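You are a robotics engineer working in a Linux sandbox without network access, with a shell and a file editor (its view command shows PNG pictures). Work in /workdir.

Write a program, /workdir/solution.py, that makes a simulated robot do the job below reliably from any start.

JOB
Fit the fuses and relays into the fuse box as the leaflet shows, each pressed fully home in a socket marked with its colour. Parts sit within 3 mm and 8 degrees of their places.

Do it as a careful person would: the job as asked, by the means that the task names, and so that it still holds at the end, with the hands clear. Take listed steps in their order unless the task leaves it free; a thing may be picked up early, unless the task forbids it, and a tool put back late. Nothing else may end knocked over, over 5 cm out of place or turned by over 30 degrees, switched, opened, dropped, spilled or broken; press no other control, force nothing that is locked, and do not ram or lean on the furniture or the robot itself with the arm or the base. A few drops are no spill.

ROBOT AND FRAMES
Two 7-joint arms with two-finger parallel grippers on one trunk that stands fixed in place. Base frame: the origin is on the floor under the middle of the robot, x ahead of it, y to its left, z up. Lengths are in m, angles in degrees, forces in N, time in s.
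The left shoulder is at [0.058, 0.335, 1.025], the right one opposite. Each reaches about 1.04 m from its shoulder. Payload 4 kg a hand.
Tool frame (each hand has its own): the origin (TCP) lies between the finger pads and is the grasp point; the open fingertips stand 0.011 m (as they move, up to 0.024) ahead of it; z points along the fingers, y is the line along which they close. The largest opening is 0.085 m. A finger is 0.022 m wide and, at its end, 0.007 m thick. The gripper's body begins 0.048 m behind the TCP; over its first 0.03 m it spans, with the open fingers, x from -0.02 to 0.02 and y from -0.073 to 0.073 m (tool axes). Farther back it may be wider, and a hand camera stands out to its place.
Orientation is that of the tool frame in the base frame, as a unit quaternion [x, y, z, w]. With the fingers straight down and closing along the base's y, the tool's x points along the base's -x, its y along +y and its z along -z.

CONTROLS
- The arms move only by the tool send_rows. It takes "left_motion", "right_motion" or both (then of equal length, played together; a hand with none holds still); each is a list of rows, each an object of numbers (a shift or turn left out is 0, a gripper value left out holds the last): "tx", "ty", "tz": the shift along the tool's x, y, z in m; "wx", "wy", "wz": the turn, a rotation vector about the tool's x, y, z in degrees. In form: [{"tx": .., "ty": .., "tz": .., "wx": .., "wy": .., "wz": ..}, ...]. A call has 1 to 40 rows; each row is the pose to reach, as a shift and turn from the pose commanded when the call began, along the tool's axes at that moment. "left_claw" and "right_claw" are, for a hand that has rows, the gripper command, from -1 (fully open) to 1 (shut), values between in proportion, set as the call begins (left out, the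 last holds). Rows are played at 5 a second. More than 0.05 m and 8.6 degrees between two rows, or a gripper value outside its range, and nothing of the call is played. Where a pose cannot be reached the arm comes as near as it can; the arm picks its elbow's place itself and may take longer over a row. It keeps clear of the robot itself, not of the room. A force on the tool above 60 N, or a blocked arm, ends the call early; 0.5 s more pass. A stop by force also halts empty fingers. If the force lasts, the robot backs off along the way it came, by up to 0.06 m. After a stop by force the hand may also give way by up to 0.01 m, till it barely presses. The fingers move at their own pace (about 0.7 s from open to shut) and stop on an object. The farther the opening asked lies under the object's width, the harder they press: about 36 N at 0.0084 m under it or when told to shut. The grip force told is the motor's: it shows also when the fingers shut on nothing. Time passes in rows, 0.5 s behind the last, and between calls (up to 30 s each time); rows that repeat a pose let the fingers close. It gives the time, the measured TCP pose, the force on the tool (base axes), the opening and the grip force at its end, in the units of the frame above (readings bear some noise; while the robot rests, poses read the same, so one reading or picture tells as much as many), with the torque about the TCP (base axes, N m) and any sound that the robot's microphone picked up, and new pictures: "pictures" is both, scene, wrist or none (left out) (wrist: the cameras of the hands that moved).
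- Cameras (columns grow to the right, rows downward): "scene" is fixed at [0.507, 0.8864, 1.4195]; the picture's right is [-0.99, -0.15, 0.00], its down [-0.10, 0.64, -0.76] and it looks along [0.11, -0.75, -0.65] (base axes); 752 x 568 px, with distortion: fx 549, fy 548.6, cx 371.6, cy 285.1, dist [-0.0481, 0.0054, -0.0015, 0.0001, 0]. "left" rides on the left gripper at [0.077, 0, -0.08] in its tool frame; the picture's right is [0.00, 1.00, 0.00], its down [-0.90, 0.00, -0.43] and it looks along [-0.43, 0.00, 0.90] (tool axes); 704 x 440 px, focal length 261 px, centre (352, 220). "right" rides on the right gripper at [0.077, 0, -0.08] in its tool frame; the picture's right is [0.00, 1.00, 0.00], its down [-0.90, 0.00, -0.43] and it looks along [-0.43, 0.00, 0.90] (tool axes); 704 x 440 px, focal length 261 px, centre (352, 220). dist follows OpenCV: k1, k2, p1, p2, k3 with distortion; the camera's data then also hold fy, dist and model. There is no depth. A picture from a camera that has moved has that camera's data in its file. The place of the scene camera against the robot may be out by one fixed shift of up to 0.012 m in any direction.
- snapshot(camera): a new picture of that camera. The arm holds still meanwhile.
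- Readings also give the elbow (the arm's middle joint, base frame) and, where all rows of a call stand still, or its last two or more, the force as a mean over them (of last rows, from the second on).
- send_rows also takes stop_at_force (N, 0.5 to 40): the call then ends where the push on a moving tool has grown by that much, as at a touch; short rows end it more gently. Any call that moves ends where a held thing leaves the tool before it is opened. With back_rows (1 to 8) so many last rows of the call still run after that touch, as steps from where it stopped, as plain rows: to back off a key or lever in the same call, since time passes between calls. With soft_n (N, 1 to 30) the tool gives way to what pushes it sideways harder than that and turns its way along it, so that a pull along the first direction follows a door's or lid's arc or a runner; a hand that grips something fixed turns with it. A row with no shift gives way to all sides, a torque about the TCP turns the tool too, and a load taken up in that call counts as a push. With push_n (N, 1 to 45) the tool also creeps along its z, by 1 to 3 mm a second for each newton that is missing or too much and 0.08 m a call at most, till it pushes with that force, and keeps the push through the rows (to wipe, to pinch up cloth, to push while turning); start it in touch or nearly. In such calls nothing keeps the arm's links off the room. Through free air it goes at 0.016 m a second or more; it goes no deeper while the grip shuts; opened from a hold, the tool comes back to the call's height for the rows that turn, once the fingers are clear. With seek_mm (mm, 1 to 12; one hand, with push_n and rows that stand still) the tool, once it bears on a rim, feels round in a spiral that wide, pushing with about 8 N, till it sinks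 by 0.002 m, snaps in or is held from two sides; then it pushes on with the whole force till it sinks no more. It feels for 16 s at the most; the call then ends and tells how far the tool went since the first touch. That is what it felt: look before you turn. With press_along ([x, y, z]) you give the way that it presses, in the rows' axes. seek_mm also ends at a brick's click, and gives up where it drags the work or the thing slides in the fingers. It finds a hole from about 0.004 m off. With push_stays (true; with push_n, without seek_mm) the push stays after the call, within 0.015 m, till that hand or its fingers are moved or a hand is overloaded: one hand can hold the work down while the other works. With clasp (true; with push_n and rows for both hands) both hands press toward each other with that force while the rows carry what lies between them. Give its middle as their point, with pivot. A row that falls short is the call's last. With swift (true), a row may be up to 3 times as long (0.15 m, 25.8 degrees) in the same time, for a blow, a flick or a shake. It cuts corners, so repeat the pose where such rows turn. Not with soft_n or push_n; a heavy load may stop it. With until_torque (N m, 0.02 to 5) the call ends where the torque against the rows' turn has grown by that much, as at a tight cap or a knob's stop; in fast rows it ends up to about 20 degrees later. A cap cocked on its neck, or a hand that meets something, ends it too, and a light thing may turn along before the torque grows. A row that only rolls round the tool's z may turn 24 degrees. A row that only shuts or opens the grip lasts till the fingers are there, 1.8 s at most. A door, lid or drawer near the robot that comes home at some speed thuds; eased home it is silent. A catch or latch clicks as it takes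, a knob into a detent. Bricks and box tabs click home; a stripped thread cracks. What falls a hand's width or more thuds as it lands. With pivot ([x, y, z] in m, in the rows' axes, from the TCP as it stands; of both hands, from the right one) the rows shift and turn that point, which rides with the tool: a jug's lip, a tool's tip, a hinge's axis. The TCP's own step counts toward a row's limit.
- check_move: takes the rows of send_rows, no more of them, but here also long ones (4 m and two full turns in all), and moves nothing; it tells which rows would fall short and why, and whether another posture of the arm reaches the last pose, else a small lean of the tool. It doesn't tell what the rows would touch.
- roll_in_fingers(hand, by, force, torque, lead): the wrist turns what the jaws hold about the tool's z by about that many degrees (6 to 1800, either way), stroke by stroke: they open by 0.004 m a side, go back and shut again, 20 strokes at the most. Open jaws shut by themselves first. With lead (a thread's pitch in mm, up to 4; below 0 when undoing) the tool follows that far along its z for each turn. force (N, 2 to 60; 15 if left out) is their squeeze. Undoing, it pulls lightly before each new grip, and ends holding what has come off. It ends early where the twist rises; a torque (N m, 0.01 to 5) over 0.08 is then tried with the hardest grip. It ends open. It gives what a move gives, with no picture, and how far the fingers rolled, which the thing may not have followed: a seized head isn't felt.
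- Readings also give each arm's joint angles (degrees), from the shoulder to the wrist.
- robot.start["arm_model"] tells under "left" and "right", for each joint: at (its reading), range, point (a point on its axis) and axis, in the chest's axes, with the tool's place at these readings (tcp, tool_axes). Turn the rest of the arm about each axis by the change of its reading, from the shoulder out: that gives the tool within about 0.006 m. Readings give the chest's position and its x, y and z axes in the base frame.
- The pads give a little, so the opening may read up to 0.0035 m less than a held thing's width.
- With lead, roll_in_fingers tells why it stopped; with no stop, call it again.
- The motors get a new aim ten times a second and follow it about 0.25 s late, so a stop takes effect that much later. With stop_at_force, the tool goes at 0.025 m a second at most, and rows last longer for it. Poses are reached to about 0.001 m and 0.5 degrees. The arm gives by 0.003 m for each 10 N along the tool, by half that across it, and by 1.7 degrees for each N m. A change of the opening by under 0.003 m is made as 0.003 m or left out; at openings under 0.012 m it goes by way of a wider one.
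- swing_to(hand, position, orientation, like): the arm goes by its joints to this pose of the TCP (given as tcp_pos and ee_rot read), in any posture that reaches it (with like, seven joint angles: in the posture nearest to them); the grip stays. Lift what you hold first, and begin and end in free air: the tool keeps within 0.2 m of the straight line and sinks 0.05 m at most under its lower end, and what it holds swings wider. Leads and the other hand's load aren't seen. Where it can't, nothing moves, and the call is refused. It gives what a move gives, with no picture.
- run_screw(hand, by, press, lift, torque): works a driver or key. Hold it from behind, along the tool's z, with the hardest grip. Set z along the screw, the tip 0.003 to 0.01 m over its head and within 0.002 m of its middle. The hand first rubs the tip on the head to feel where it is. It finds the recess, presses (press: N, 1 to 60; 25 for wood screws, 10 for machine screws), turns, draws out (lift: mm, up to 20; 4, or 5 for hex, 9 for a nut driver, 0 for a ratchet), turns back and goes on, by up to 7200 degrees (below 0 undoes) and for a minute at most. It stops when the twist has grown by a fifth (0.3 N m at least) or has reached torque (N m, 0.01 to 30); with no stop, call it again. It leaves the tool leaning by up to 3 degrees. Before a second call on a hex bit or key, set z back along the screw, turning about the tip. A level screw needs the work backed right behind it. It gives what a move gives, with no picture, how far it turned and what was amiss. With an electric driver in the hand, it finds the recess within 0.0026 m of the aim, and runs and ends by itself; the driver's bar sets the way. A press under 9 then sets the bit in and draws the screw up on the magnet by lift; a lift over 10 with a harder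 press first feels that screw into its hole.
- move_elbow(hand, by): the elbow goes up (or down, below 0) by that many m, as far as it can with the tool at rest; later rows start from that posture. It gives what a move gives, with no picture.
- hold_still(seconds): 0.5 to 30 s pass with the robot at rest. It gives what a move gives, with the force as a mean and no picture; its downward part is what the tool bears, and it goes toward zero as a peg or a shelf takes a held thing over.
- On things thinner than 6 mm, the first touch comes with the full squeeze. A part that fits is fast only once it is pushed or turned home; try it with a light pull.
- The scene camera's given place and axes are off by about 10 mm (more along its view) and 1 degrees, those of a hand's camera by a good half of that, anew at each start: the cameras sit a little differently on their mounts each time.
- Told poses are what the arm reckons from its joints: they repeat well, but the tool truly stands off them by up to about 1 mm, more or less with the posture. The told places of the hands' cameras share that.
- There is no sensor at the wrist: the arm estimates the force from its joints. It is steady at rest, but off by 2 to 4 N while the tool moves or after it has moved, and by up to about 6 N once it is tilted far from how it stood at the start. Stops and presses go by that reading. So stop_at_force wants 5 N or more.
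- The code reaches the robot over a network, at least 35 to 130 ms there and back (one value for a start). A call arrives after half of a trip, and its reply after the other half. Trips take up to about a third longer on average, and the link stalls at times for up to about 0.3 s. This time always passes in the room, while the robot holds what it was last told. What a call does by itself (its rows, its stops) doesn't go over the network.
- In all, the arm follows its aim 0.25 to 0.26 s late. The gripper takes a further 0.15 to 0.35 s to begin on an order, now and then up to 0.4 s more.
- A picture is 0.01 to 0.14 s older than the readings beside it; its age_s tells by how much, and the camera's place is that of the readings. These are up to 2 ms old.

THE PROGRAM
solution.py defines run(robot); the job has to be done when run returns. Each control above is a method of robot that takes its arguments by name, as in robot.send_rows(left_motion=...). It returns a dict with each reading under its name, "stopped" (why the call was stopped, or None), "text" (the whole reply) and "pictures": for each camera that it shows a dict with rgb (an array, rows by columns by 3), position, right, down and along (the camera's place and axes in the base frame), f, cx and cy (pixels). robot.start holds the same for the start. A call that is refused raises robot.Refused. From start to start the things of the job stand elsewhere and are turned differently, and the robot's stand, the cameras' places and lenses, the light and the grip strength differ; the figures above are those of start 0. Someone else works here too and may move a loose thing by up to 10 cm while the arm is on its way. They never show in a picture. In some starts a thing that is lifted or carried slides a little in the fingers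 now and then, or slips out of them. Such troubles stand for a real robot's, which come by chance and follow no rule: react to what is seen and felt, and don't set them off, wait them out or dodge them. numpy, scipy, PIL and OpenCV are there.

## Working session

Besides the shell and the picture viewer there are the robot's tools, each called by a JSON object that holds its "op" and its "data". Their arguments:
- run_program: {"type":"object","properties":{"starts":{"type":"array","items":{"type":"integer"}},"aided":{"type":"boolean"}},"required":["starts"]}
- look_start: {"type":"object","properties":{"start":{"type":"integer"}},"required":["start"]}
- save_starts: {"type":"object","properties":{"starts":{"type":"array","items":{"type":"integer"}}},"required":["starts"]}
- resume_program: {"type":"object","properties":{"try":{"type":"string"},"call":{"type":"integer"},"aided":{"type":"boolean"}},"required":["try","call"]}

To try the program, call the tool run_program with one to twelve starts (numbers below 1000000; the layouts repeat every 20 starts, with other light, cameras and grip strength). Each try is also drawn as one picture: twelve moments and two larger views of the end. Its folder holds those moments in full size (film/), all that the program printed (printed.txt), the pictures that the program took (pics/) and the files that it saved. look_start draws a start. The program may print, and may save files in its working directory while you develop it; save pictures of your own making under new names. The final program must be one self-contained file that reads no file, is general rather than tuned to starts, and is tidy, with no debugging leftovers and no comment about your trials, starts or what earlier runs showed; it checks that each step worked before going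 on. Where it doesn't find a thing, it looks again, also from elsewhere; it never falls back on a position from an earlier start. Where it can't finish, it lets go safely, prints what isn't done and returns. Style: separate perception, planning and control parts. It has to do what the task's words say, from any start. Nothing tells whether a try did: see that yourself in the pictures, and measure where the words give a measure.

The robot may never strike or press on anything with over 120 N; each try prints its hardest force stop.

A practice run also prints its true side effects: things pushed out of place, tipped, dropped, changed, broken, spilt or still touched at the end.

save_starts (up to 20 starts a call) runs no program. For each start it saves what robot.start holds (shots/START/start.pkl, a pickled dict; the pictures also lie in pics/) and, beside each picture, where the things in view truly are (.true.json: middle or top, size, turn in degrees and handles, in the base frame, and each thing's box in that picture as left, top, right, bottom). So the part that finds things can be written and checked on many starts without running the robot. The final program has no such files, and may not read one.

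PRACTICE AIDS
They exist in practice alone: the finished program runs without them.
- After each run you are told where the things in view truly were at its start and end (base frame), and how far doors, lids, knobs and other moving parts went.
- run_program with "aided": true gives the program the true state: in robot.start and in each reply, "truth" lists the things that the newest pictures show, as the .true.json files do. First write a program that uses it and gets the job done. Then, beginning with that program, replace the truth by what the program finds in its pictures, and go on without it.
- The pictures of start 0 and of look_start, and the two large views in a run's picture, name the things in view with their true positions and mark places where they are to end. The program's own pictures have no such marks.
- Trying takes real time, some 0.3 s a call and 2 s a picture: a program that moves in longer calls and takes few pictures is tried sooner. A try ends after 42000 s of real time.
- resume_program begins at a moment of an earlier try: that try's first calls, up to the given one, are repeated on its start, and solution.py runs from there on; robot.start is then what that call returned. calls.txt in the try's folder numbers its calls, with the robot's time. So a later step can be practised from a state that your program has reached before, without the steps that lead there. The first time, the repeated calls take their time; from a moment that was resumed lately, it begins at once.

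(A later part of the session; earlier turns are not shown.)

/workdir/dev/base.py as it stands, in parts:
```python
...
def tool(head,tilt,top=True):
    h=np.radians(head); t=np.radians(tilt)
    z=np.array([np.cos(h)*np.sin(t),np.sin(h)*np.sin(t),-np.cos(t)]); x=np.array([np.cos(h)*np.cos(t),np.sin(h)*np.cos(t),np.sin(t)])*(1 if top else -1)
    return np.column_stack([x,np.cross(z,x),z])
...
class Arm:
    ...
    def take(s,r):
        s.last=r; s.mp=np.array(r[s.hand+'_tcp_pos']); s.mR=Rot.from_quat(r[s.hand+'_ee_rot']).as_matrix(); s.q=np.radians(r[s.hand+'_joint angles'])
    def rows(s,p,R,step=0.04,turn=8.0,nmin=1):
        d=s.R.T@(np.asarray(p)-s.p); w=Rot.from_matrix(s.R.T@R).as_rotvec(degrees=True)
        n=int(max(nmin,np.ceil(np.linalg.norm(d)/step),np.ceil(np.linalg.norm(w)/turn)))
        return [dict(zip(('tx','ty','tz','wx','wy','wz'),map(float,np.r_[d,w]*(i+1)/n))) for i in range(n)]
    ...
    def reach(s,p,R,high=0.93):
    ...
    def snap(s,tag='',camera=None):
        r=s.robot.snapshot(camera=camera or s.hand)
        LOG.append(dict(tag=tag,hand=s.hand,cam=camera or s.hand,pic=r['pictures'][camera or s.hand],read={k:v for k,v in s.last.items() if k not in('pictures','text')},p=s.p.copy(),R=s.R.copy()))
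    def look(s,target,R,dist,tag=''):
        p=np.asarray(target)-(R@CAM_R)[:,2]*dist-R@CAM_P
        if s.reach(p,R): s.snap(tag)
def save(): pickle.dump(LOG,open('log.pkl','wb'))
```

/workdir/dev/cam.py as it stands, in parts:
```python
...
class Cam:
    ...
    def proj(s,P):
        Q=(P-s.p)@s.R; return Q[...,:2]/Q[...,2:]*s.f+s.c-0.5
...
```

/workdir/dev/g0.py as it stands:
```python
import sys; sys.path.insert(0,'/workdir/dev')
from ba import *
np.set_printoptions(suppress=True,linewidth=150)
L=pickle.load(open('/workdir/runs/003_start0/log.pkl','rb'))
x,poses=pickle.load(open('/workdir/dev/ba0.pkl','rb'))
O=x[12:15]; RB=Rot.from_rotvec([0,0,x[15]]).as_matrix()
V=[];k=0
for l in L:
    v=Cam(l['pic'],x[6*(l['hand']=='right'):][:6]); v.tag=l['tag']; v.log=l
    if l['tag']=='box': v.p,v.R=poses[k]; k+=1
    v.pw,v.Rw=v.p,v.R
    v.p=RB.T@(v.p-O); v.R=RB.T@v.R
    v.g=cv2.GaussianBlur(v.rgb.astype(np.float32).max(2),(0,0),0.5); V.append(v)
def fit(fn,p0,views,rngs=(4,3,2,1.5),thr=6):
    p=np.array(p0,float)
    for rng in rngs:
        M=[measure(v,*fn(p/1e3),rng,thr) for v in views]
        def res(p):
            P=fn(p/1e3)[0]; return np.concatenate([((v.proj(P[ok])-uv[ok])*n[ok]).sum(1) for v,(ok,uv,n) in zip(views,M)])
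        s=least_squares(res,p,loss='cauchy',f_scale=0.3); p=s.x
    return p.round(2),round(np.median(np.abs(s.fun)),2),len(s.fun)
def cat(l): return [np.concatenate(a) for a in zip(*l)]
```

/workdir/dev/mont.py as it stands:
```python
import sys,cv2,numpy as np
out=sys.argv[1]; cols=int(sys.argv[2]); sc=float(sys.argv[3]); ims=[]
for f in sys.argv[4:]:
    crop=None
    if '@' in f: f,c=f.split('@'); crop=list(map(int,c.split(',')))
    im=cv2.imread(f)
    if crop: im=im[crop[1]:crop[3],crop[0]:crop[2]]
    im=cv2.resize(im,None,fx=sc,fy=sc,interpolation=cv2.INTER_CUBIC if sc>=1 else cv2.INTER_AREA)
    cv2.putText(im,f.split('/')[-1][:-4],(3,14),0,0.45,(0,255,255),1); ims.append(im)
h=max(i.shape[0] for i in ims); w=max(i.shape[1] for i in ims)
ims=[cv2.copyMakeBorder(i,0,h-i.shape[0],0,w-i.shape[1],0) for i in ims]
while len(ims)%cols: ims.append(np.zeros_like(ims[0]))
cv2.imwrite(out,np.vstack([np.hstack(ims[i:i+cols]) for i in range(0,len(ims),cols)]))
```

```bash
cd /workdir; cat runs/004*/printed.txt | cut -c1-700
```

```text
{'stopped': None, 'text': 'every row is in reach', 'every row is in reach': '', 'pictures': {}}
{'stopped': None, 'text': 'left hand would fall short: row 2 (row 2: joint 6 at its end (1 is at the shoulder); short by 0.379 m and 0.0 degrees; no clear posture reaches the last pose from here)', 'left hand would fall short': 'row 2 (row 2: joint 6 at its end (1 is at the shoulder); short by 0.379 m and 0.0 degrees; no clear posture reaches the last pose from here)', 'pictures': {}}
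{'stopped': None, 'text': 'left hand would fall short: row 9, 10, 11, 12, 13, 14, 15, 16, 17, 18, 19, 20 (row 9: joint 6, 7 at its end (1 is at the shoulder); short by 0.023 m and 9.0 degrees; another posture of the arm reaches the last pose)', 'left hand would fall short': 'row 9, 10, 11, 12, 13, 14, 15, 16, 17, 18, 19, 20 (row 9: joint 6, 7 at its end (1 is at the shoulder); short by 0.023 m and 9.0 degrees; another posture of the arm reaches the last pose)', 'pictures': {}}
down err [-0.3 -0.4 -0.2] z 0.7659 F [1.7, 0.5, -0.2] open 0.0313 0.0 [] None
shut err [-0.3 -0.3 -0.3] z 0.7658 F [1.6, 0.6, -0.1] open 0.019 35.8 [] None
lift err [-0.  -0.6 -0.2] z 0.8659 F [2.4, 2.2, 0.4] open 0.019 35.3 [] None
over err [-0.  -0.1 -0.3] z 0.8888 F [0.0, 2.1, -0.5] open 0.019 35.4 [] None
hover err [-0.1 -0.9 -0.1] z 0.829 F [-0.8, 0.6, 0.0] open 0.019 35.9 [] None
in -2.0 err [-0.  -0.3  0.1] z 0.8212 F [-0.1, 0.7, 0.2] open 0.019 35.6 [] None
in 1.0 err [ 0.2 -0.8  1. ] z 0.8191 F [-1.4, -1.1, 2.0] open 0.019 35.6 [] None
in 3.0 err [ 0.3 -0.8  1.9] z 0.818 F [-0.9, -1.9, 4.5] open 0.019 36.0 [] None
in 5.7 err [ 0.4 -0.7  3.7] z 0.8171 F [-0.7, -1.5, 7.0] open 0.019 35.7 [] None
in 7.7 err [ 0.5 -0.6  5.4] z 0.8168 F [-1.4, -1.1, 9.0] open 0.019 35.6 [] None
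in 9.7 err [ 0.6 -0.6  7.2] z 0.8166 F [-1.9, -0.9, 10.7] open 0.019 36.0 [] None
relax err [ 0.6 -0.7  3.2] z 0.8166 F [-0.7, -1.5, 6.8] open 0.019 36.0 [] None
open err [ 0.6 -0.6  3.2] z 0.8166 F [-0.3, 0.7, -0.8] open 0.0269 0.2 [] None
above err [0.1 0.3 0.3] z 0.8345 F [0.4, -0.2, -0.3] open 0.0 29.2 [] None
press 0.0 err [-0.4  0.1 -0.3] z 0.8279 F [1.0, 1.8, 0.1] open 0.0 29.0 [] None
press 2.0 err [-0.2 -0.  -0.2] z 0.826 F [0.2, 1.2, 0.8] open 0.0 28.8 [] None
press 4.0 err [ 0.1 -0.2 -0.4] z 0.8238 F [-0.2, 1.0, 0.5] open 0.0 28.6 [] None
press 6.0 err [ 0.1  0.1 -0.6] z 0.8216 F [-0.2, 1.5, 1.1] open 0.0 28.6 [] None
press 8.0 err [ 0.3 -0.1  0.2] z 0.8204 F [0.2, 0.7, 0.4] open 0.0 28.8 [] None
press 10.0 err [ 0.2 -0.2 -0.1] z 0.8181 F [0.3, 0.6, 0.1] open 0.0 28.8 [] None
press 12.0 err [-0.2  0.4  1.4] z 0.8176 F [-0.6, 1.2, 3.1] open 0.0 26.3 [] None
press 14.0 err [-0.2  0.4  3.3] z 0.8175 F [-1.5, 1.0, 5.4] open 0.0 26.2 [] None
```

```bash
cd /workdir; cat > dev/dump.py <<'EOF'
import pickle,cv2,os,sys,shutil
L=pickle.load(open(sys.argv[1]+'/log.pkl','rb'))
shutil.rmtree('/tmp/v',ignore_errors=True); os.makedirs('/tmp/v',exist_ok=True)
for i,l in enumerate(L):
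    if 'pic' in l: cv2.imwrite(f'/tmp/v/{i:02d}.png',l['pic']['rgb'][...,::-1])
print([(i,l['hand'][0],l['tag']) for i,l in enumerate(L) if 'pic' in l])
EOF
python3 dev/dump.py runs/004_start0; C=@252,160,452,340; python3 dev/mont.py /tmp/a.png 4 2.2 /tmp/v/{00,01,02,03,04,05,06,07}.png$C
```

```text
[(0, 'l', 'pre'), (1, 'l', 'down'), (2, 'l', 'shut'), (3, 'l', 'hover'), (4, 'r', 'obs'), (5, 'r', 'in'), (6, 'l', 'in'), (7, 'r', 'released'), (8, 'r', 'pressed'), (9, 'l', 'grip'), (10, 'l', 'grip'), (11, 'l', 'grip'), (12, 'l', 'grip')]
```

View /tmp/a.png

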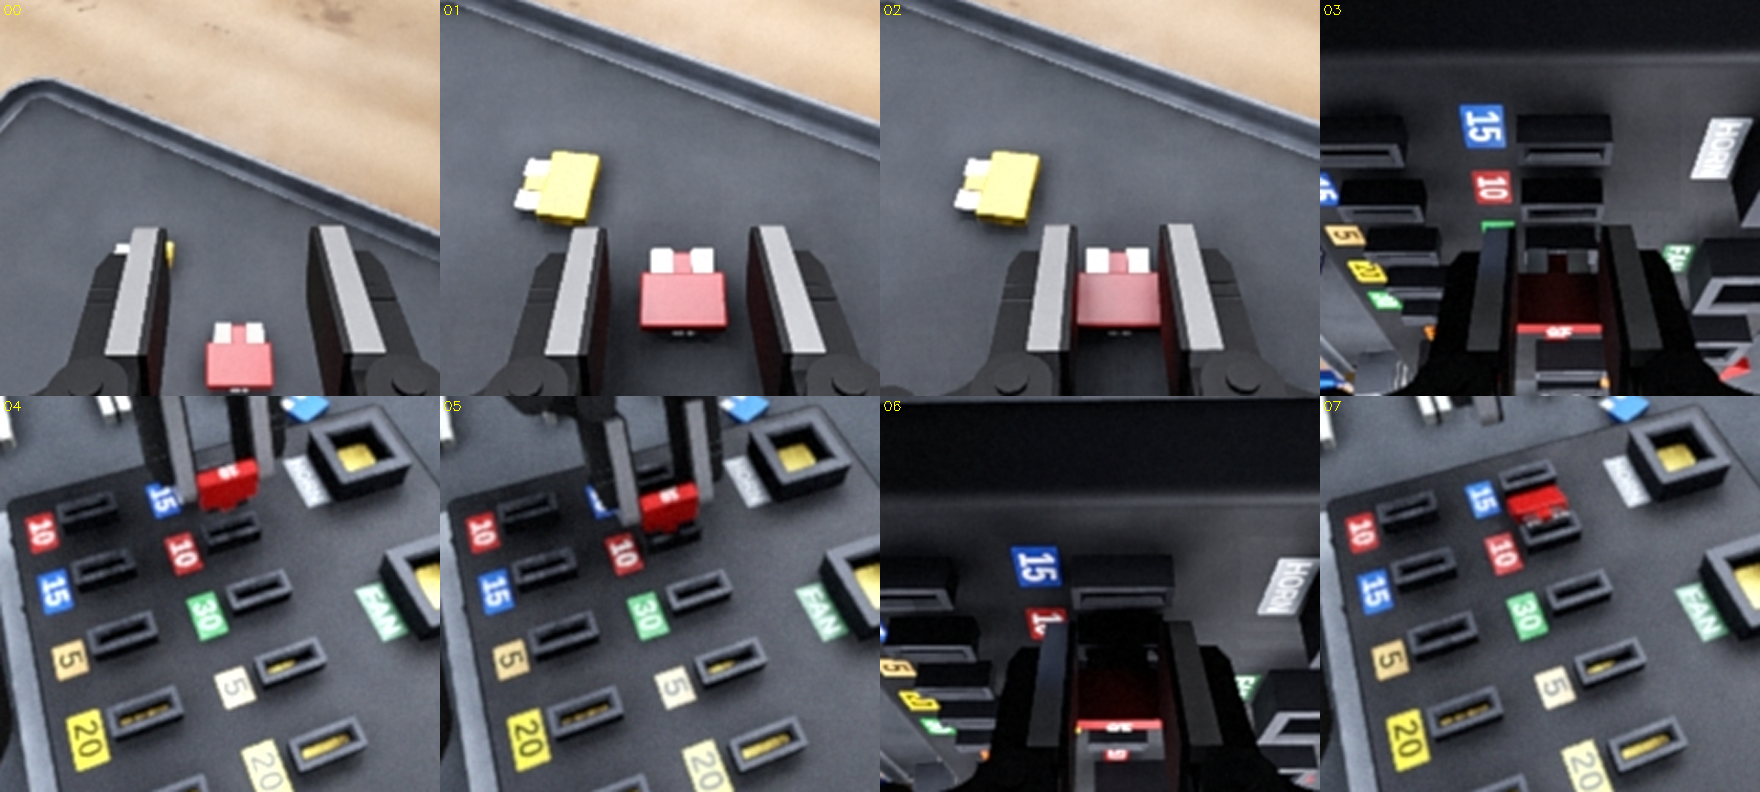

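```bash
cd /workdir; cat > /tmp/g.py <<'EOF'
import sys; sys.path.insert(0,'/workdir/dev')
from g0 import *
from base import *
L4=pickle.load(open('runs/004_start0/log.pkl','rb'))
def boxedges(lo,hi):
    c=np.array([[ (lo,hi)[i>>k&1][k] for k in range(3)] for i in range(8)])
    return [(c[i],c[i^(1<<k)]) for i in range(8) for k in range(3) if not i>>k&1]
def toolpose(l,h='left'): return np.array(l['read'][h+'_tcp_pos']),Rot.from_quat(l['read'][h+'_ee_rot']).as_matrix()
p,R=toolpose(L4[2]); a=np.radians(27); Rp=Rot.from_rotvec([0,0,a]).as_matrix(); cp=np.array([0.805,0.360,0.7475])
Rh=R.T@Rp; ph=R.T@(cp-p)
E=boxedges([-.0095,-.0095,-.0025],[.0028,.0095,.0025])+boxedges([.0028,-.0074,0],[.0095,.0074,0])
ims=[]
for i,j in ((2,2),(3,3),(6,6),(4,3),(5,6)):
    l=L4[i]; v=Cam(l['pic'],x[6*(l['hand']=='right'):][:6]); p,R=toolpose(L4[j])
    c=v.proj(p+R@ph).round().astype(int); S=7; h=40
    im=v.rgb[c[1]-h:c[1]+h,c[0]-h:c[0]+h,::-1]; im=(255*(im/255.)**0.5).astype(np.uint8); im=cv2.resize(im,None,fx=S,fy=S,interpolation=cv2.INTER_CUBIC)
    def line(a,b,col):
        u=((v.proj(np.array([a,b]))-c+h+0.5)*S-0.5).round().astype(int); cv2.line(im,tuple(map(int,u[0])),tuple(map(int,u[1])),col,1)
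    for a,b in E: line(p+R@(ph+Rh@a),p+R@(ph+Rh@b),(0,255,0))
    for a,b in boxedges([-.0148,.0696,.0077],[.0062,.0784,.0077]): line(O+RB@a,O+RB@b,(255,255,0))
    ims.append(im); print(p,Rot.from_matrix(R).as_rotvec(degrees=True).round(1),L4[j]['p'], Rot.from_matrix(L4[j]['R'].T@R).as_rotvec(degrees=True).round(2))
print(toolpose(L4[7])[0], toolpose(L4[9])[0]-L4[9]['p'])
ims.append(ims[0]*0)
cv2.imwrite('/tmp/a.png',np.vstack([np.hstack(ims[:3]),np.hstack(ims[3:])]))
EOF
python3 /tmp/g.py; python3 dev/mont.py /tmp/b.png 2 1.0 /tmp/v/{09,10,11,12}.png
```

```text
[0.7887 0.3516 0.7658] [-138.5  -33.4  -84.9] [0.78900941 0.35185239 0.76607844] [ 0.16  0.01 -0.03]
[0.6833 0.1616 0.829 ] [112.5 112.2 -26.9] [0.68341294 0.16248809 0.82914666] [0.06 0.11 0.02]
[0.684  0.1619 0.8166] [112.3 111.6 -27.2] [0.68341294 0.16248809 0.80944666] [-0.06 -0.4   0.22]
[0.6833 0.1616 0.829 ] [112.5 112.2 -26.9] [0.68341294 0.16248809 0.82914666] [0.06 0.11 0.02]
[0.684  0.1619 0.8166] [112.3 111.6 -27.2] [0.68341294 0.16248809 0.80944666] [-0.06 -0.4   0.22]
[0.6833 0.1616 0.8291] [-0.00011558  0.00026169 -0.00004337]
```

View /tmp/a.png

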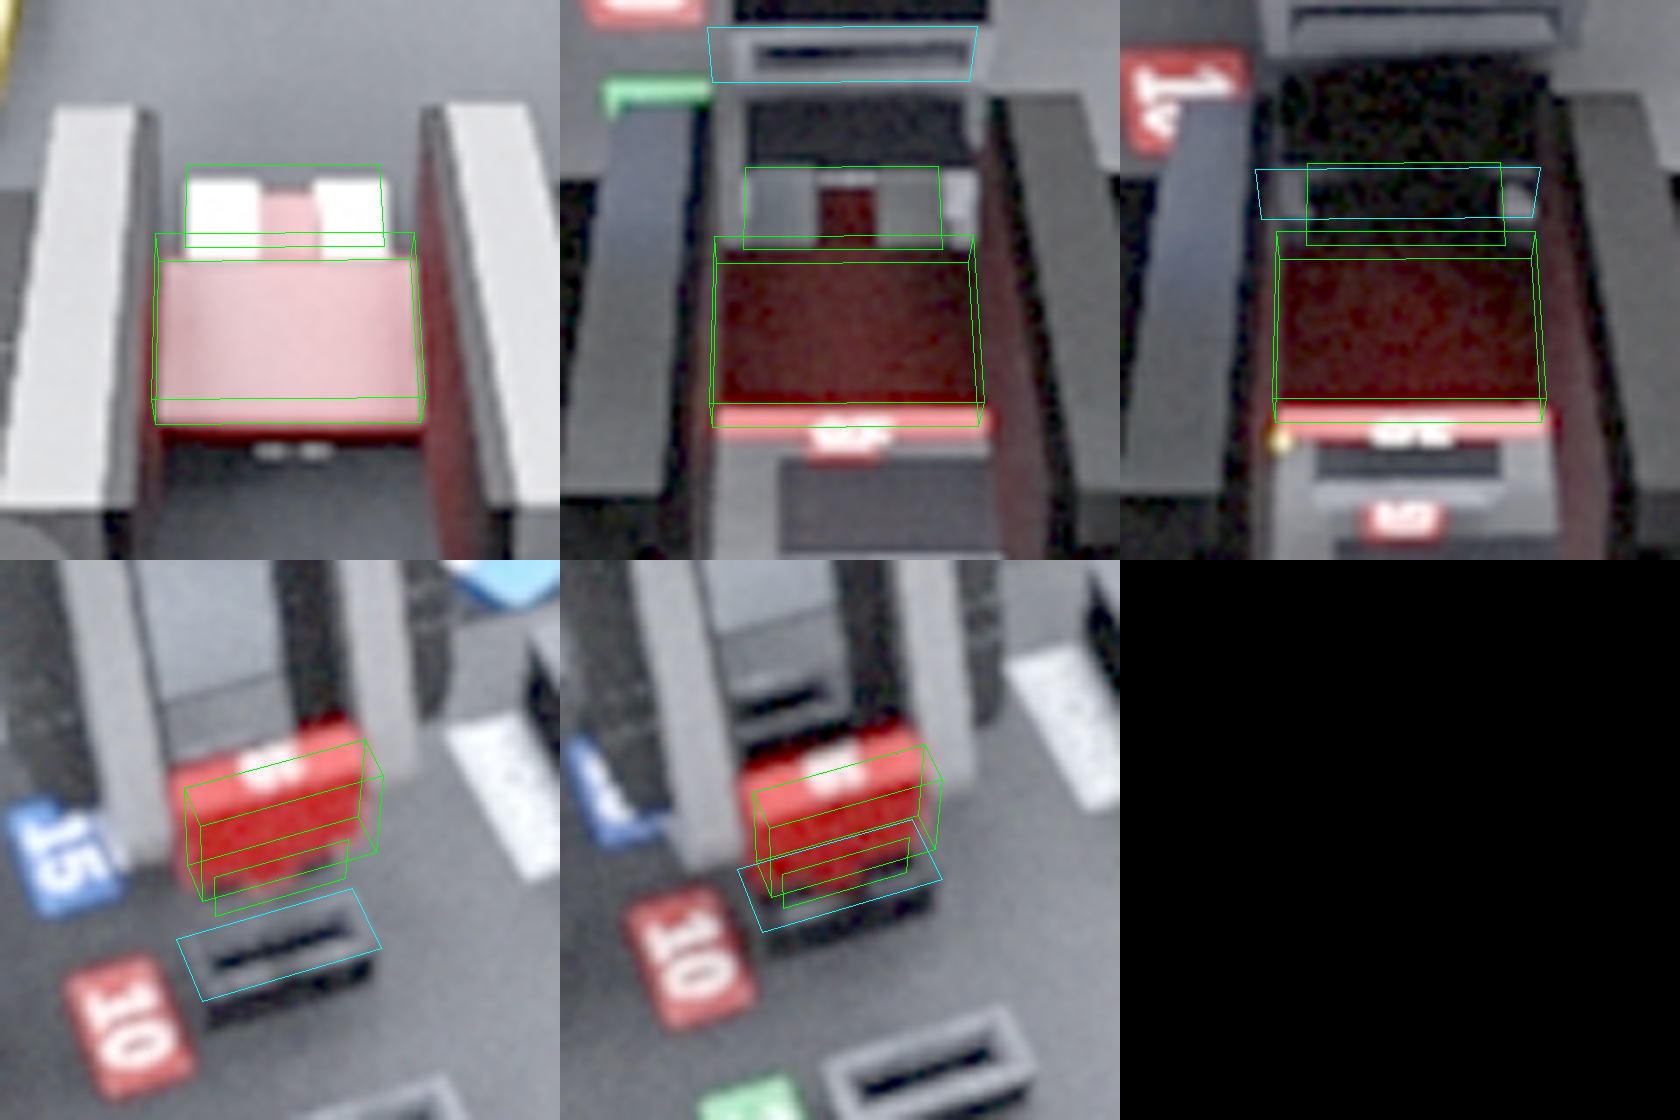

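View /tmp/b.png

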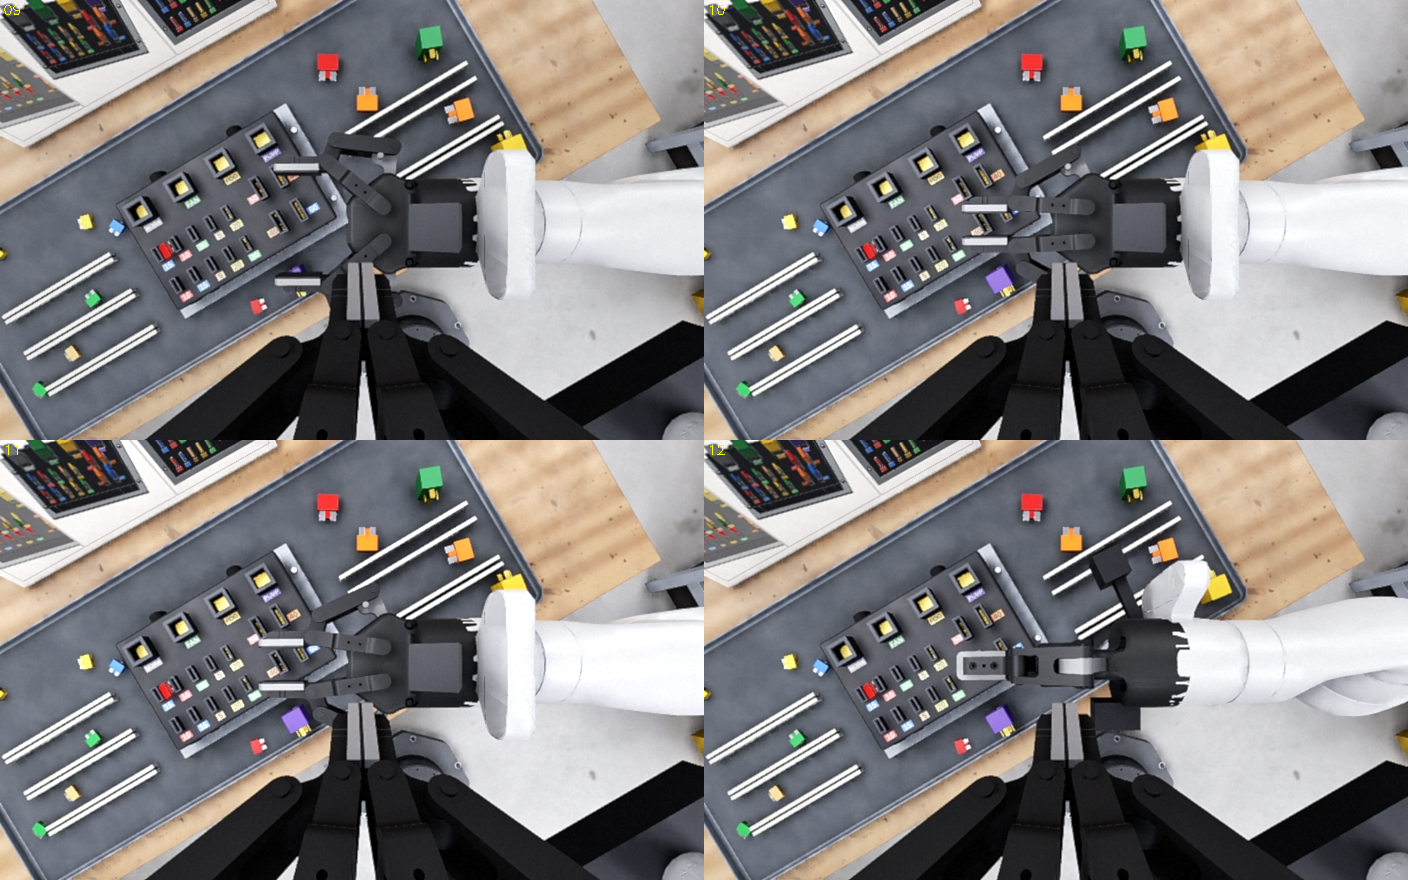

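```bash
cd /workdir; cat > /tmp/g.py <<'EOF'
import sys; sys.path.insert(0,'/workdir/dev')
from g0 import *
L4=pickle.load(open('runs/004_start0/log.pkl','rb'))
def toolpose(l,h='left'): return np.array(l['read'][h+'_tcp_pos']),Rot.from_quat(l['read'][h+'_ee_rot']).as_matrix()
ims=[]
for i,ax,off,lim in ((12,0,0.0,0.11),(9,1,0.015,0.08),(10,1,0.015,0.08)):
    l=L4[i]; v=Cam(l['pic'],x[:6]); p,R=toolpose(l,'right')
    res=0.00025; Z,U=np.meshgrid(np.arange(0.04,-0.22,-res),np.arange(lim,-0.08,-res))
    P=np.zeros(Z.shape+(3,)); P[...,2]=Z; P[...,ax]=U; P[...,1-ax]=off
    uv=v.proj(P@R.T+p).astype(np.float32); im=cv2.remap(v.rgb,uv[...,0],uv[...,1],cv2.INTER_CUBIC)[...,::-1]; im=(255*(im/255.)**0.5).astype(np.uint8)
    for k,z in enumerate(np.arange(40,-220,-20)): cv2.putText(im,str(z),(k*80,12),0,0.45,(0,0,255),1); cv2.line(im,(k*80,0),(k*80,999),(0,255,0),1) if 1 else 0
    for u in np.arange(-60,lim*1e3,20): yy=int((lim*1e3-u)*4); cv2.putText(im,str(int(u)),(0,yy),0,0.45,(0,0,255),1); cv2.line(im,(0,yy),(1100,yy),(0,255,0),1)
    ims.append(im); print(((v.p-p)@R*1e3).round())
cv2.imwrite('/tmp/a.png',np.hstack([cv2.copyMakeBorder(ims[0],0,0,0,0,0),cv2.copyMakeBorder(np.vstack([ims[1][:380,:640],ims[2][:380,:640]]),0,ims[0].shape[0]-760,0,0,0)]))
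EOF
python3 /tmp/g.py
```

```text
[   6. -223.  -55.]
[223.   6. -55.]
[223.   6. -55.]
```

View /tmp/a.png

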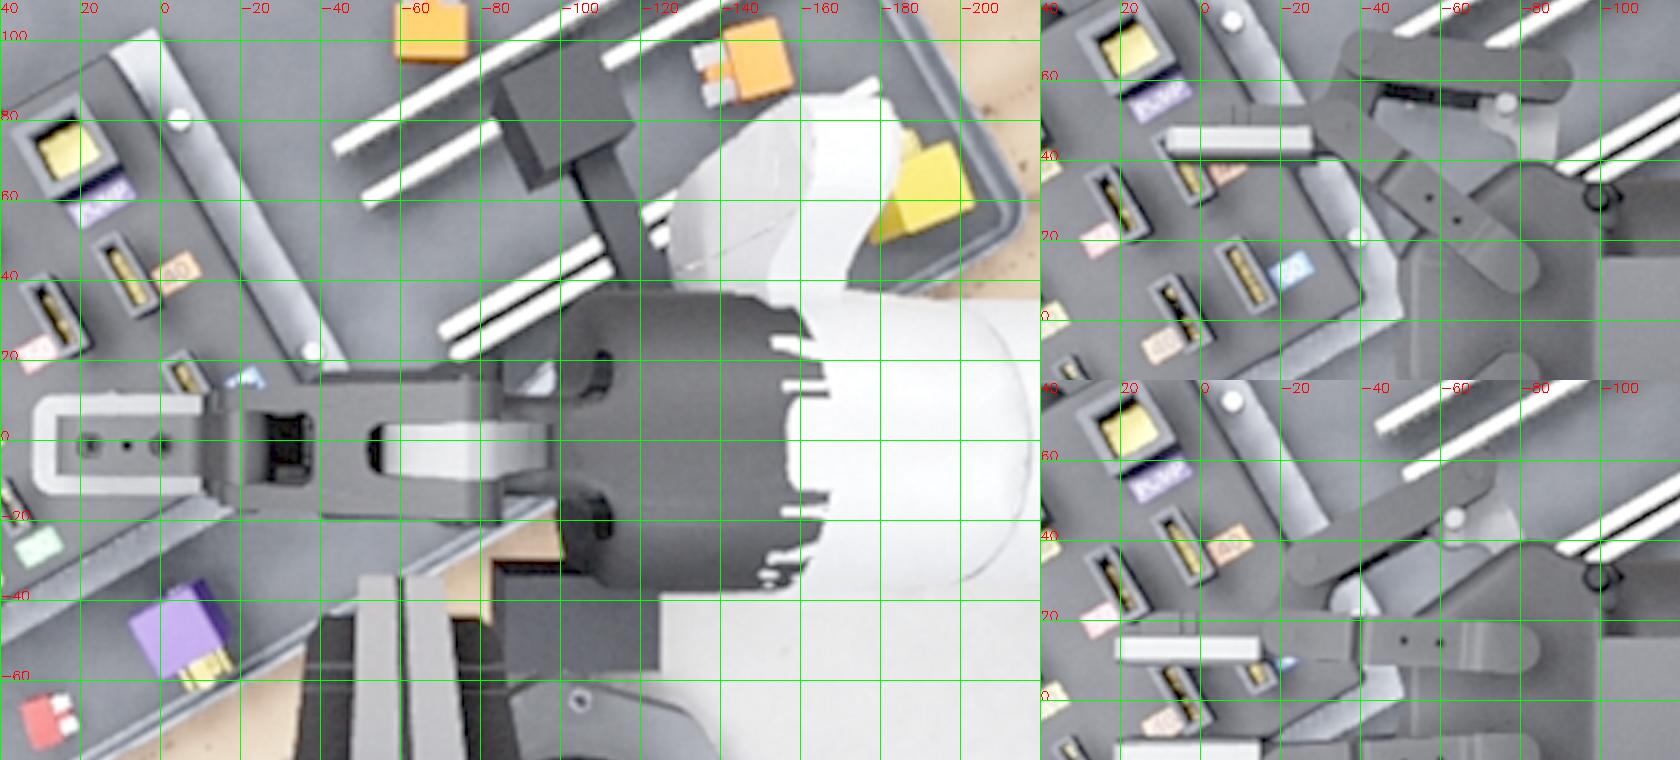

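```bash
cd /workdir
cat dev/kin.py dev/base.py > solution.py; cat >> solution.py <<'EOF'
O=np.array([0.6875,0.0699,0.784]); RB=Rot.from_rotvec([0,0,-0.0023]).as_matrix()
def claw(w): return float(np.clip(1-2*w/0.0853,-1,1))
def show(A,tag):
    r=A.last; h=A.hand
    print(tag,'t',r['clock'],'err',((A.mp-A.p)*1e3).round(1),'z',A.mp[2].round(4),'F',r[h+'_wrist_force'],'open',r[h+'_opening'],r[h+'_grasp_force'],[l for l in r['text'].split('\n') if not l.startswith(('left_','right_','chest','clock','left joints','right joints'))], r['stopped'] or '')
def go(A,p,R=None,tag='',**kw):
    R=A.R if R is None else R
    p=np.array(p,float); rows=A.rows(p,R,kw.pop('step',0.04)); rows+=[rows[-1]]*kw.pop('hold',1)
    if 'claw' in kw: kw[A.hand+'_claw']=kw.pop('claw')
    r=A.robot.send_rows(**{A.hand+'_motion':rows},**kw); A.take(r); A.p=p; A.R=R
    if tag: show(A,tag)
def resync(A):
    A.p=A.mp.copy(); go(A,A.p+[0,0,0.03],tag='resync'); A.p=A.mp.copy()
def fit(A,B,c,yaw,floor,Ab,An,width,length,socket,head,depth,obs,alpha=27,off=(0,0,0)):
    b=np.array([np.cos(np.radians(yaw)),np.sin(np.radians(yaw)),0]); n=np.array([0,0,1.])
    c=np.array([c[0],c[1],floor]); R=tool(yaw,90-alpha)
    corner=np.array([c[0],c[1],0])+Ab*b+An*n
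    p=corner-R@[-0.011,0,0.0244]
    A.reach(p+[0,0,0.05],R); go(A,A.p,claw=claw(width+0.012),hold=4)
    go(A,p,step=0.015,tag='down'); go(A,p,claw=1,hold=5,tag='shut'); A.snap('shut')
    tipT=R.T@(c+b*length/2-p)
    go(A,p+[0,0,0.10],tag='lift')
    R2=RB@tool(head,alpha,False); S=O+RB@socket
    p2=S-R2@tipT+off
    go(A,p2+[0,0,0.07],R2,tag='over'); go(A,p2+[0,0,0.010],tag='hover'); A.snap('hover')
    B.look(S,obs,0.21,'obs')
    go(A,p2+[0,0,0.001],step=0.003,tag='near'); print('rim z',p2[2])
    dn=list(map(float,R2.T@[0,0,-1]))
    for f in (5,10,15,20,30):
        go(A,A.p,hold=9,push_n=f,press_along=dn,tag='push %d'%f)
    B.snap('in'); A.snap('in')
    go(A,A.p,claw=claw(width+0.008),hold=5,tag='open')
    resync(A); B.snap('released')
    R3=RB@tool(head,5,False); top=S+[0,0,length-depth]; p3=top-R3@[0,0,0.0243]
    go(A,p3+[0,0,0.03],R3,claw=1); go(A,p3+[0,0,0.006],tag='above'); print('seat z',p3[2])
    for f in (5,15,30,45):
        go(A,A.p,hold=9,push_n=f,tag='press %d'%f)
    resync(A); go(A,p3+[0,0,0.06]); B.snap('pressed')
def run(robot):
    L=Arm(robot,'left'); R=Arm(robot,'right')
    R.go([0.45,-0.30,1.0])
    p=O+[0.02,0.06,0.0243]
    L.reach(p+[0,0,0.05],tool(-45,10,False)); go(L,p+[0,0,0.02],claw=1,hold=5); go(L,p+[0,0,0.002],tag='above')
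    for d in (0,2,4,8,12,16,20,12,4,0,-4): go(L,p-[0,0,d/1e3],step=0.002,hold=3,tag='depth %d'%d)
    go(L,p+[0,0,0.08],tag='up')
    fit(L,R,[0.805,0.360],27,0.7475,-0.0012,0.7452,0.019,0.019,[-0.0043,0.074,0.0077],-90,0.0067,tool(70,60),off=(0.0003,-0.0003,0))
    L.go(L.p+[-0.05,0.15,0.05])
    fit(R,L,[0.732,-0.172],-31,0.7495,-0.004,0.7455,0.028,0.034,[0.0019,-0.0862,0.0134],90,0.0127,tool(-70,60),alpha=32)
    save()
EOF
```

```text
(no output)
```

{"op": "run_program", "data": {"starts": [0]}}

```text
start 0: the program ran to its end; ended at 190 s after 94 calls; force stops 0; side effects: none; picture: runs/005_start0/film.png
truly, at the start (base frame, m): ten amp fuse middle [0.557, 0.112, 0.748], turned -102.0 degrees; fifteen amp fuse middle [0.713, 0.551, 0.743], turned 63.0 degrees; five amp fuse middle [0.714, 0.503, 0.743], turned -132.0 degrees; twenty amp fuse middle [0.815, 0.402, 0.748], turned 110.0 degrees; thirty amp fuse middle [0.689, 0.314, 0.748], turned 10.0 degrees; fifteen amp fuse middle [0.758, 0.232, 0.748], turned 116.0 degrees; ten amp fuse middle [0.805, 0.36, 0.748], turned 27.0 degrees; thirty amp fuse middle [0.613, 0.45, 0.748], turned 115.0 degrees; five amp fuse middle [0.635, 0.382, 0.748], turned 97.0 degrees; twenty amp fuse middle [0.788, 0.266, 0.748], turned 76.0 degrees; large forty amp fuse middle [0.732, -0.172, 0.749], turned -31.0 degrees; large sixty amp fuse middle [0.51, -0.2, 0.744], turned -11.0 degrees; large fifty amp fuse middle [0.798, -0.147, 0.749], turned 149.0 degrees; large forty amp fuse middle [0.65, -0.275, 0.749], turned 77.0 degrees; horn relay middle [0.562, -0.14, 0.759], turned -167.0 degrees; fan relay middle [0.746, -0.279, 0.759], turned 166.0 degrees
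truly, at the end (base frame, m): ten amp fuse middle [0.558, 0.112, 0.748], turned -102.0 degrees; fifteen amp fuse middle [0.713, 0.551, 0.743], turned 63.0 degrees; five amp fuse middle [0.714, 0.503, 0.743], turned -132.0 degrees; twenty amp fuse middle [0.815, 0.402, 0.748], turned 110.0 degrees; thirty amp fuse middle [0.69, 0.314, 0.748], turned 10.0 degrees; fifteen amp fuse middle [0.758, 0.232, 0.748], turned 116.0 degrees; ten amp fuse middle [0.685, 0.144, 0.794], turned 90.0 degrees; thirty amp fuse middle [0.613, 0.45, 0.748], turned 114.0 degrees; five amp fuse middle [0.635, 0.382, 0.748], turned 97.0 degrees; twenty amp fuse middle [0.788, 0.266, 0.748], turned 76.0 degrees; large forty amp fuse middle [0.691, -0.016, 0.802], turned -90.0 degrees; large sixty amp fuse middle [0.51, -0.2, 0.744], turned -11.0 degrees; large fifty amp fuse middle [0.799, -0.147, 0.749], turned 149.0 degrees; large forty amp fuse middle [0.651, -0.275, 0.749], turned 77.0 degrees; horn relay middle [0.563, -0.14, 0.759], turned -167.0 degrees; fan relay middle [0.746, -0.279, 0.759], turned 165.0 degrees
.019 35.2 ['heard: snap'] 
push 30 t 95.3 err [ 1.4 -0.5 -9.4] z 0.8107 F [-6.9, 4.1, 30.2] open 0.019 36.2 [] 
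open t 98.7 err [ 1.4 -0.5 -9.4] z 0.8107 F [0.3, 0.2, -0.1] open 0.0269 0.0 [] 
resync t 99.8 err [ -1.3   0.1 -20.8] z 0.8199 F [0.3, 0.6, -1.7] open 0.0269 0.0 [] 
above t 102.4 err [-0.6  0.3  0.7] z 0.8349 F [-1.1, 1.1, -0.7] open 0.0 29.0 [] 
seat z 0.8282075311636294
press 5 t 105.1 err [-0.1 -0.3 -6.4] z 0.8278 F [-0.6, 1.0, 4.7] open 0.0 25.3 [] 
press 15 t 107.8 err [-0.1 -0.5 -6.6] z 0.8276 F [-4.9, 3.5, 14.6] open 0.0 25.9 [] 
press 30 t 110.4 err [-0.1 -0.6 -6.9] z 0.8273 F [-10.7, 6.9, 28.8] open 0.0 25.8 [] 
press 45 t 113.2 err [-0.2 -0.5 -7.4] z 0.8268 F [-14.4, 9.3, 44.3] open 0.0 26.1 [] 
resync t 114.2 err [  0.3  -0.9 -29. ] z 0.8278 F [-0.3, 3.8, 5.6] open 0.0 25.9 [] 
down t 134.0 err [0.9 0.2 4.7] z 0.7725 F [0.2, 0.2, 8.7] open 0.0405 0.8 [] 
shut t 136.3 err [ 0.4 -1.3  3. ] z 0.7708 F [0.0, 0.0, 5.9] open 0.0279 35.8 [] 
lift t 137.9 err [-0.2  0.2 -0.3] z 0.8675 F [-0.5, 0.3, -1.5] open 0.0279 35.6 [] 
over t 141.5 err [ 0.4 -0.  -0.2] z 0.9031 F [-1.5, -0.6, 0.4] open 0.0279 36.1 [] 
hover t 142.8 err [ 0.2 -0.1  0.1] z 0.8434 F [-1.2, -1.6, 0.2] open 0.0279 35.7 [] 
near t 156.2 err [ 0.  -0.  -0.5] z 0.8338 F [-1.3, -1.9, 1.7] open 0.0279 35.4 [] 
rim z 0.8332632616396515
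push 5 t 158.8 err [ 0.9 -0.9 -4.3] z 0.83 F [-0.2, -3.9, 4.4] open 0.0279 36.2 [] 
push 10 t 161.5 err [ 1.  -1.2 -8.3] z 0.826 F [-2.4, -4.9, 9.7] open 0.0279 36.0 [] 
push 15 t 164.1 err [ 1.2 -1.5 -9.2] z 0.8251 F [-4.2, -6.0, 14.8] open 0.0279 36.3 [] 
push 20 t 166.8 err [  1.5  -1.7 -10.4] z 0.8239 F [-6.3, -7.0, 19.4] open 0.0279 35.7 [] 
push 30 t 169.4 err [  1.3  -1.6 -15. ] z 0.8193 F [-10.5, -10.4, 29.2] open 0.0279 35.6 ['heard: snap'] 
open t 172.7 err [  1.3  -1.8 -15. ] z 0.8193 F [-1.4, -2.1, 0.0] open 0.036 0.1 [] 
resync t 173.7 err [ -1.5   2.2 -22.5] z 0.8268 F [-1.3, -1.9, 0.8] open 0.036 0.0 [] 
above t 176.5 err [-0.2 -0.2 -0. ] z 0.8489 F [-1.3, -0.7, 0.6] open 0.0 28.6 [] 
seat z 0.8429075311636294
press 5 t 179.2 err [ 0.5  0.2 -5.6] z 0.8433 F [-1.8, -0.8, 4.6] open 0.0 26.0 [] 
press 15 t 181.9 err [ 0.5  0.3 -5.8] z 0.8431 F [-3.9, -2.2, 14.0] open 0.0 25.9 [] 
press 30 t 184.5 err [ 0.4  0.7 -6. ] z 0.8429 F [-12.0, -7.5, 29.4] open 0.0 25.7 [] 
press 45 t 187.2 err [ 0.3  0.6 -6.2] z 0.8427 F [-18.3, -11.0, 44.3] open 0.0 26.4 [] 
resync t 188.3 err [  0.4   0.5 -29.5] z 0.8432 F [-0.7, -2.4, 7.4] open 0.0 25.9 []
```

```bash
cd /workdir; grep -v "^{" runs/005*/printed.txt | cut -c1-260 | head -42;  python3 dev/dump.py runs/005_start0
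```

```text
above t 23.6 err [-0.1  0.4  0.5] z 0.8108 F [0.8, 0.6, -0.1] open 0.0 27.8 [] 
depth 0 t 25.3 err [-0.2  0.6  0.3] z 0.8086 F [0.5, 0.8, 0.7] open 0.0 27.9 [] 
depth 2 t 26.9 err [-0.2  0.5  2.3] z 0.8086 F [-0.7, 1.1, 3.6] open 0.0 25.7 [] 
depth 4 t 28.6 err [-0.1  0.5  4.3] z 0.8086 F [-2.2, 2.5, 6.6] open 0.0 26.3 [] 
depth 8 t 30.4 err [-0.1  0.5  8.3] z 0.8086 F [-4.0, 2.1, 11.6] open 0.0 25.4 [] 
depth 12 t 32.3 err [-0.1  0.5 12.3] z 0.8086 F [-6.2, 2.8, 16.9] open 0.0 26.4 [] 
depth 16 t 34.2 err [-0.1  0.5 16.3] z 0.8086 F [-8.6, 3.4, 22.3] open 0.0 26.0 [] 
depth 20 t 36.0 err [-0.1  0.5 20.3] z 0.8086 F [-10.7, 4.0, 27.7] open 0.0 26.0 [] 
depth 12 t 38.3 err [ 0.   0.5 12.3] z 0.8086 F [-6.2, 2.8, 17.0] open 0.0 25.9 [] 
depth 4 t 40.6 err [0.  0.5 4.3] z 0.8086 F [-1.7, 1.4, 6.2] open 0.0 25.9 [] 
depth 0 t 42.4 err [0.  0.5 0.3] z 0.8086 F [0.5, 0.9, 0.7] open 0.0 28.6 [] 
depth -4 t 44.3 err [0.1 0.1 0.2] z 0.8125 F [0.7, 1.0, 0.7] open 0.0 27.8 [] 
up t 45.5 err [ 0.3 -0.1  0.4] z 0.8887 F [-0.3, 1.2, -0.3] open 0.0 28.3 [] 
down t 62.1 err [ 0.1  0.4 -0.3] z 0.7658 F [1.0, 1.1, 0.3] open 0.0309 0.1 [] 
shut t 64.5 err [ 0.1  0.4 -0.3] z 0.7658 F [1.0, 1.2, 0.2] open 0.019 36.3 [] 
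lift t 66.1 err [-0.3  0.4  0.2] z 0.8663 F [2.1, -0.2, 0.3] open 0.019 35.9 [] 
over t 69.8 err [-0.2 -0.7 -0.2] z 0.8889 F [0.4, 1.2, -0.8] open 0.019 35.6 [] 
hover t 71.1 err [-0.1  0.3 -0.3] z 0.8288 F [-1.2, 0.2, -1.3] open 0.019 35.6 [] 
near t 82.0 err [-0.1 -0.3 -0.2] z 0.8199 F [0.3, 0.4, -0.8] open 0.019 36.1 [] 
rim z 0.8191466636930612
push 5 t 84.6 err [ 0.4 -0.5 -3.3] z 0.8168 F [-1.6, 0.2, 5.0] open 0.019 35.2 [] 
push 10 t 87.3 err [ 0.6 -0.3 -3.8] z 0.8163 F [-3.2, 1.2, 9.9] open 0.019 35.4 [] 
push 15 t 90.0 err [ 0.9 -0.2 -5.5] z 0.8146 F [-3.0, 2.4, 14.4] open 0.019 36.2 [] 
push 20 t 92.6 err [ 1.5 -0.5 -9.1] z 0.811 F [-4.6, 2.4, 20.9] open 0.019 35.2 ['heard: snap'] 
push 30 t 95.3 err [ 1.4 -0.5 -9.4] z 0.8107 F [-6.9, 4.1, 30.2] open 0.019 36.2 [] 
open t 98.7 err [ 1.4 -0.5 -9.4] z 0.8107 F [0.3, 0.2, -0.1] open 0.0269 0.0 [] 
resync t 99.8 err [ -1.3   0.1 -20.8] z 0.8199 F [0.3, 0.6, -1.7] open 0.0269 0.0 [] 
above t 102.4 err [-0.6  0.3  0.7] z 0.8349 F [-1.1, 1.1, -0.7] open 0.0 29.0 [] 
seat z 0.8282075311636294
press 5 t 105.1 err [-0.1 -0.3 -6.4] z 0.8278 F [-0.6, 1.0, 4.7] open 0.0 25.3 [] 
press 15 t 107.8 err [-0.1 -0.5 -6.6] z 0.8276 F [-4.9, 3.5, 14.6] open 0.0 25.9 [] 
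press 30 t 110.4 err [-0.1 -0.6 -6.9] z 0.8273 F [-10.7, 6.9, 28.8] open 0.0 25.8 [] 
press 45 t 113.2 err [-0.2 -0.5 -7.4] z 0.8268 F [-14.4, 9.3, 44.3] open 0.0 26.1 [] 
resync t 114.2 err [  0.3  -0.9 -29. ] z 0.8278 F [-0.3, 3.8, 5.6] open 0.0 25.9 [] 
down t 134.0 err [0.9 0.2 4.7] z 0.7725 F [0.2, 0.2, 8.7] open 0.0405 0.8 [] 
shut t 136.3 err [ 0.4 -1.3  3. ] z 0.7708 F [0.0, 0.0, 5.9] open 0.0279 35.8 [] 
lift t 137.9 err [-0.2  0.2 -0.3] z 0.8675 F [-0.5, 0.3, -1.5] open 0.0279 35.6 [] 
over t 141.5 err [ 0.4 -0.  -0.2] z 0.9031 F [-1.5, -0.6, 0.4] open 0.0279 36.1 [] 
hover t 142.8 err [ 0.2 -0.1  0.1] z 0.8434 F [-1.2, -1.6, 0.2] open 0.0279 35.7 [] 
near t 156.2 err [ 0.  -0.  -0.5] z 0.8338 F [-1.3, -1.9, 1.7] open 0.0279 35.4 [] 
rim z 0.8332632616396515
push 5 t 158.8 err [ 0.9 -0.9 -4.3] z 0.83 F [-0.2, -3.9, 4.4] open 0.0279 36.2 [] 
[(0, 'l', 'shut'), (1, 'l', 'hover'), (2, 'r', 'obs'), (3, 'r', 'in'), (4, 'l', 'in'), (5, 'r', 'released'), (6, 'r', 'pressed'), (7, 'r', 'shut'), (8, 'r', 'hover'), (9, 'l', 'obs'), (10, 'l', 'in'), (11, 'r', 'in'), (12, 'l', 'released'), (13, 'l', 'pressed')]
```

```bash
cd /workdir
C=@222,130,482,330; python3 dev/mont.py /tmp/a.png 3 2.2 /tmp/v/{03,06,08,09,10,13}.png$C
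```

```text
(no output)
```

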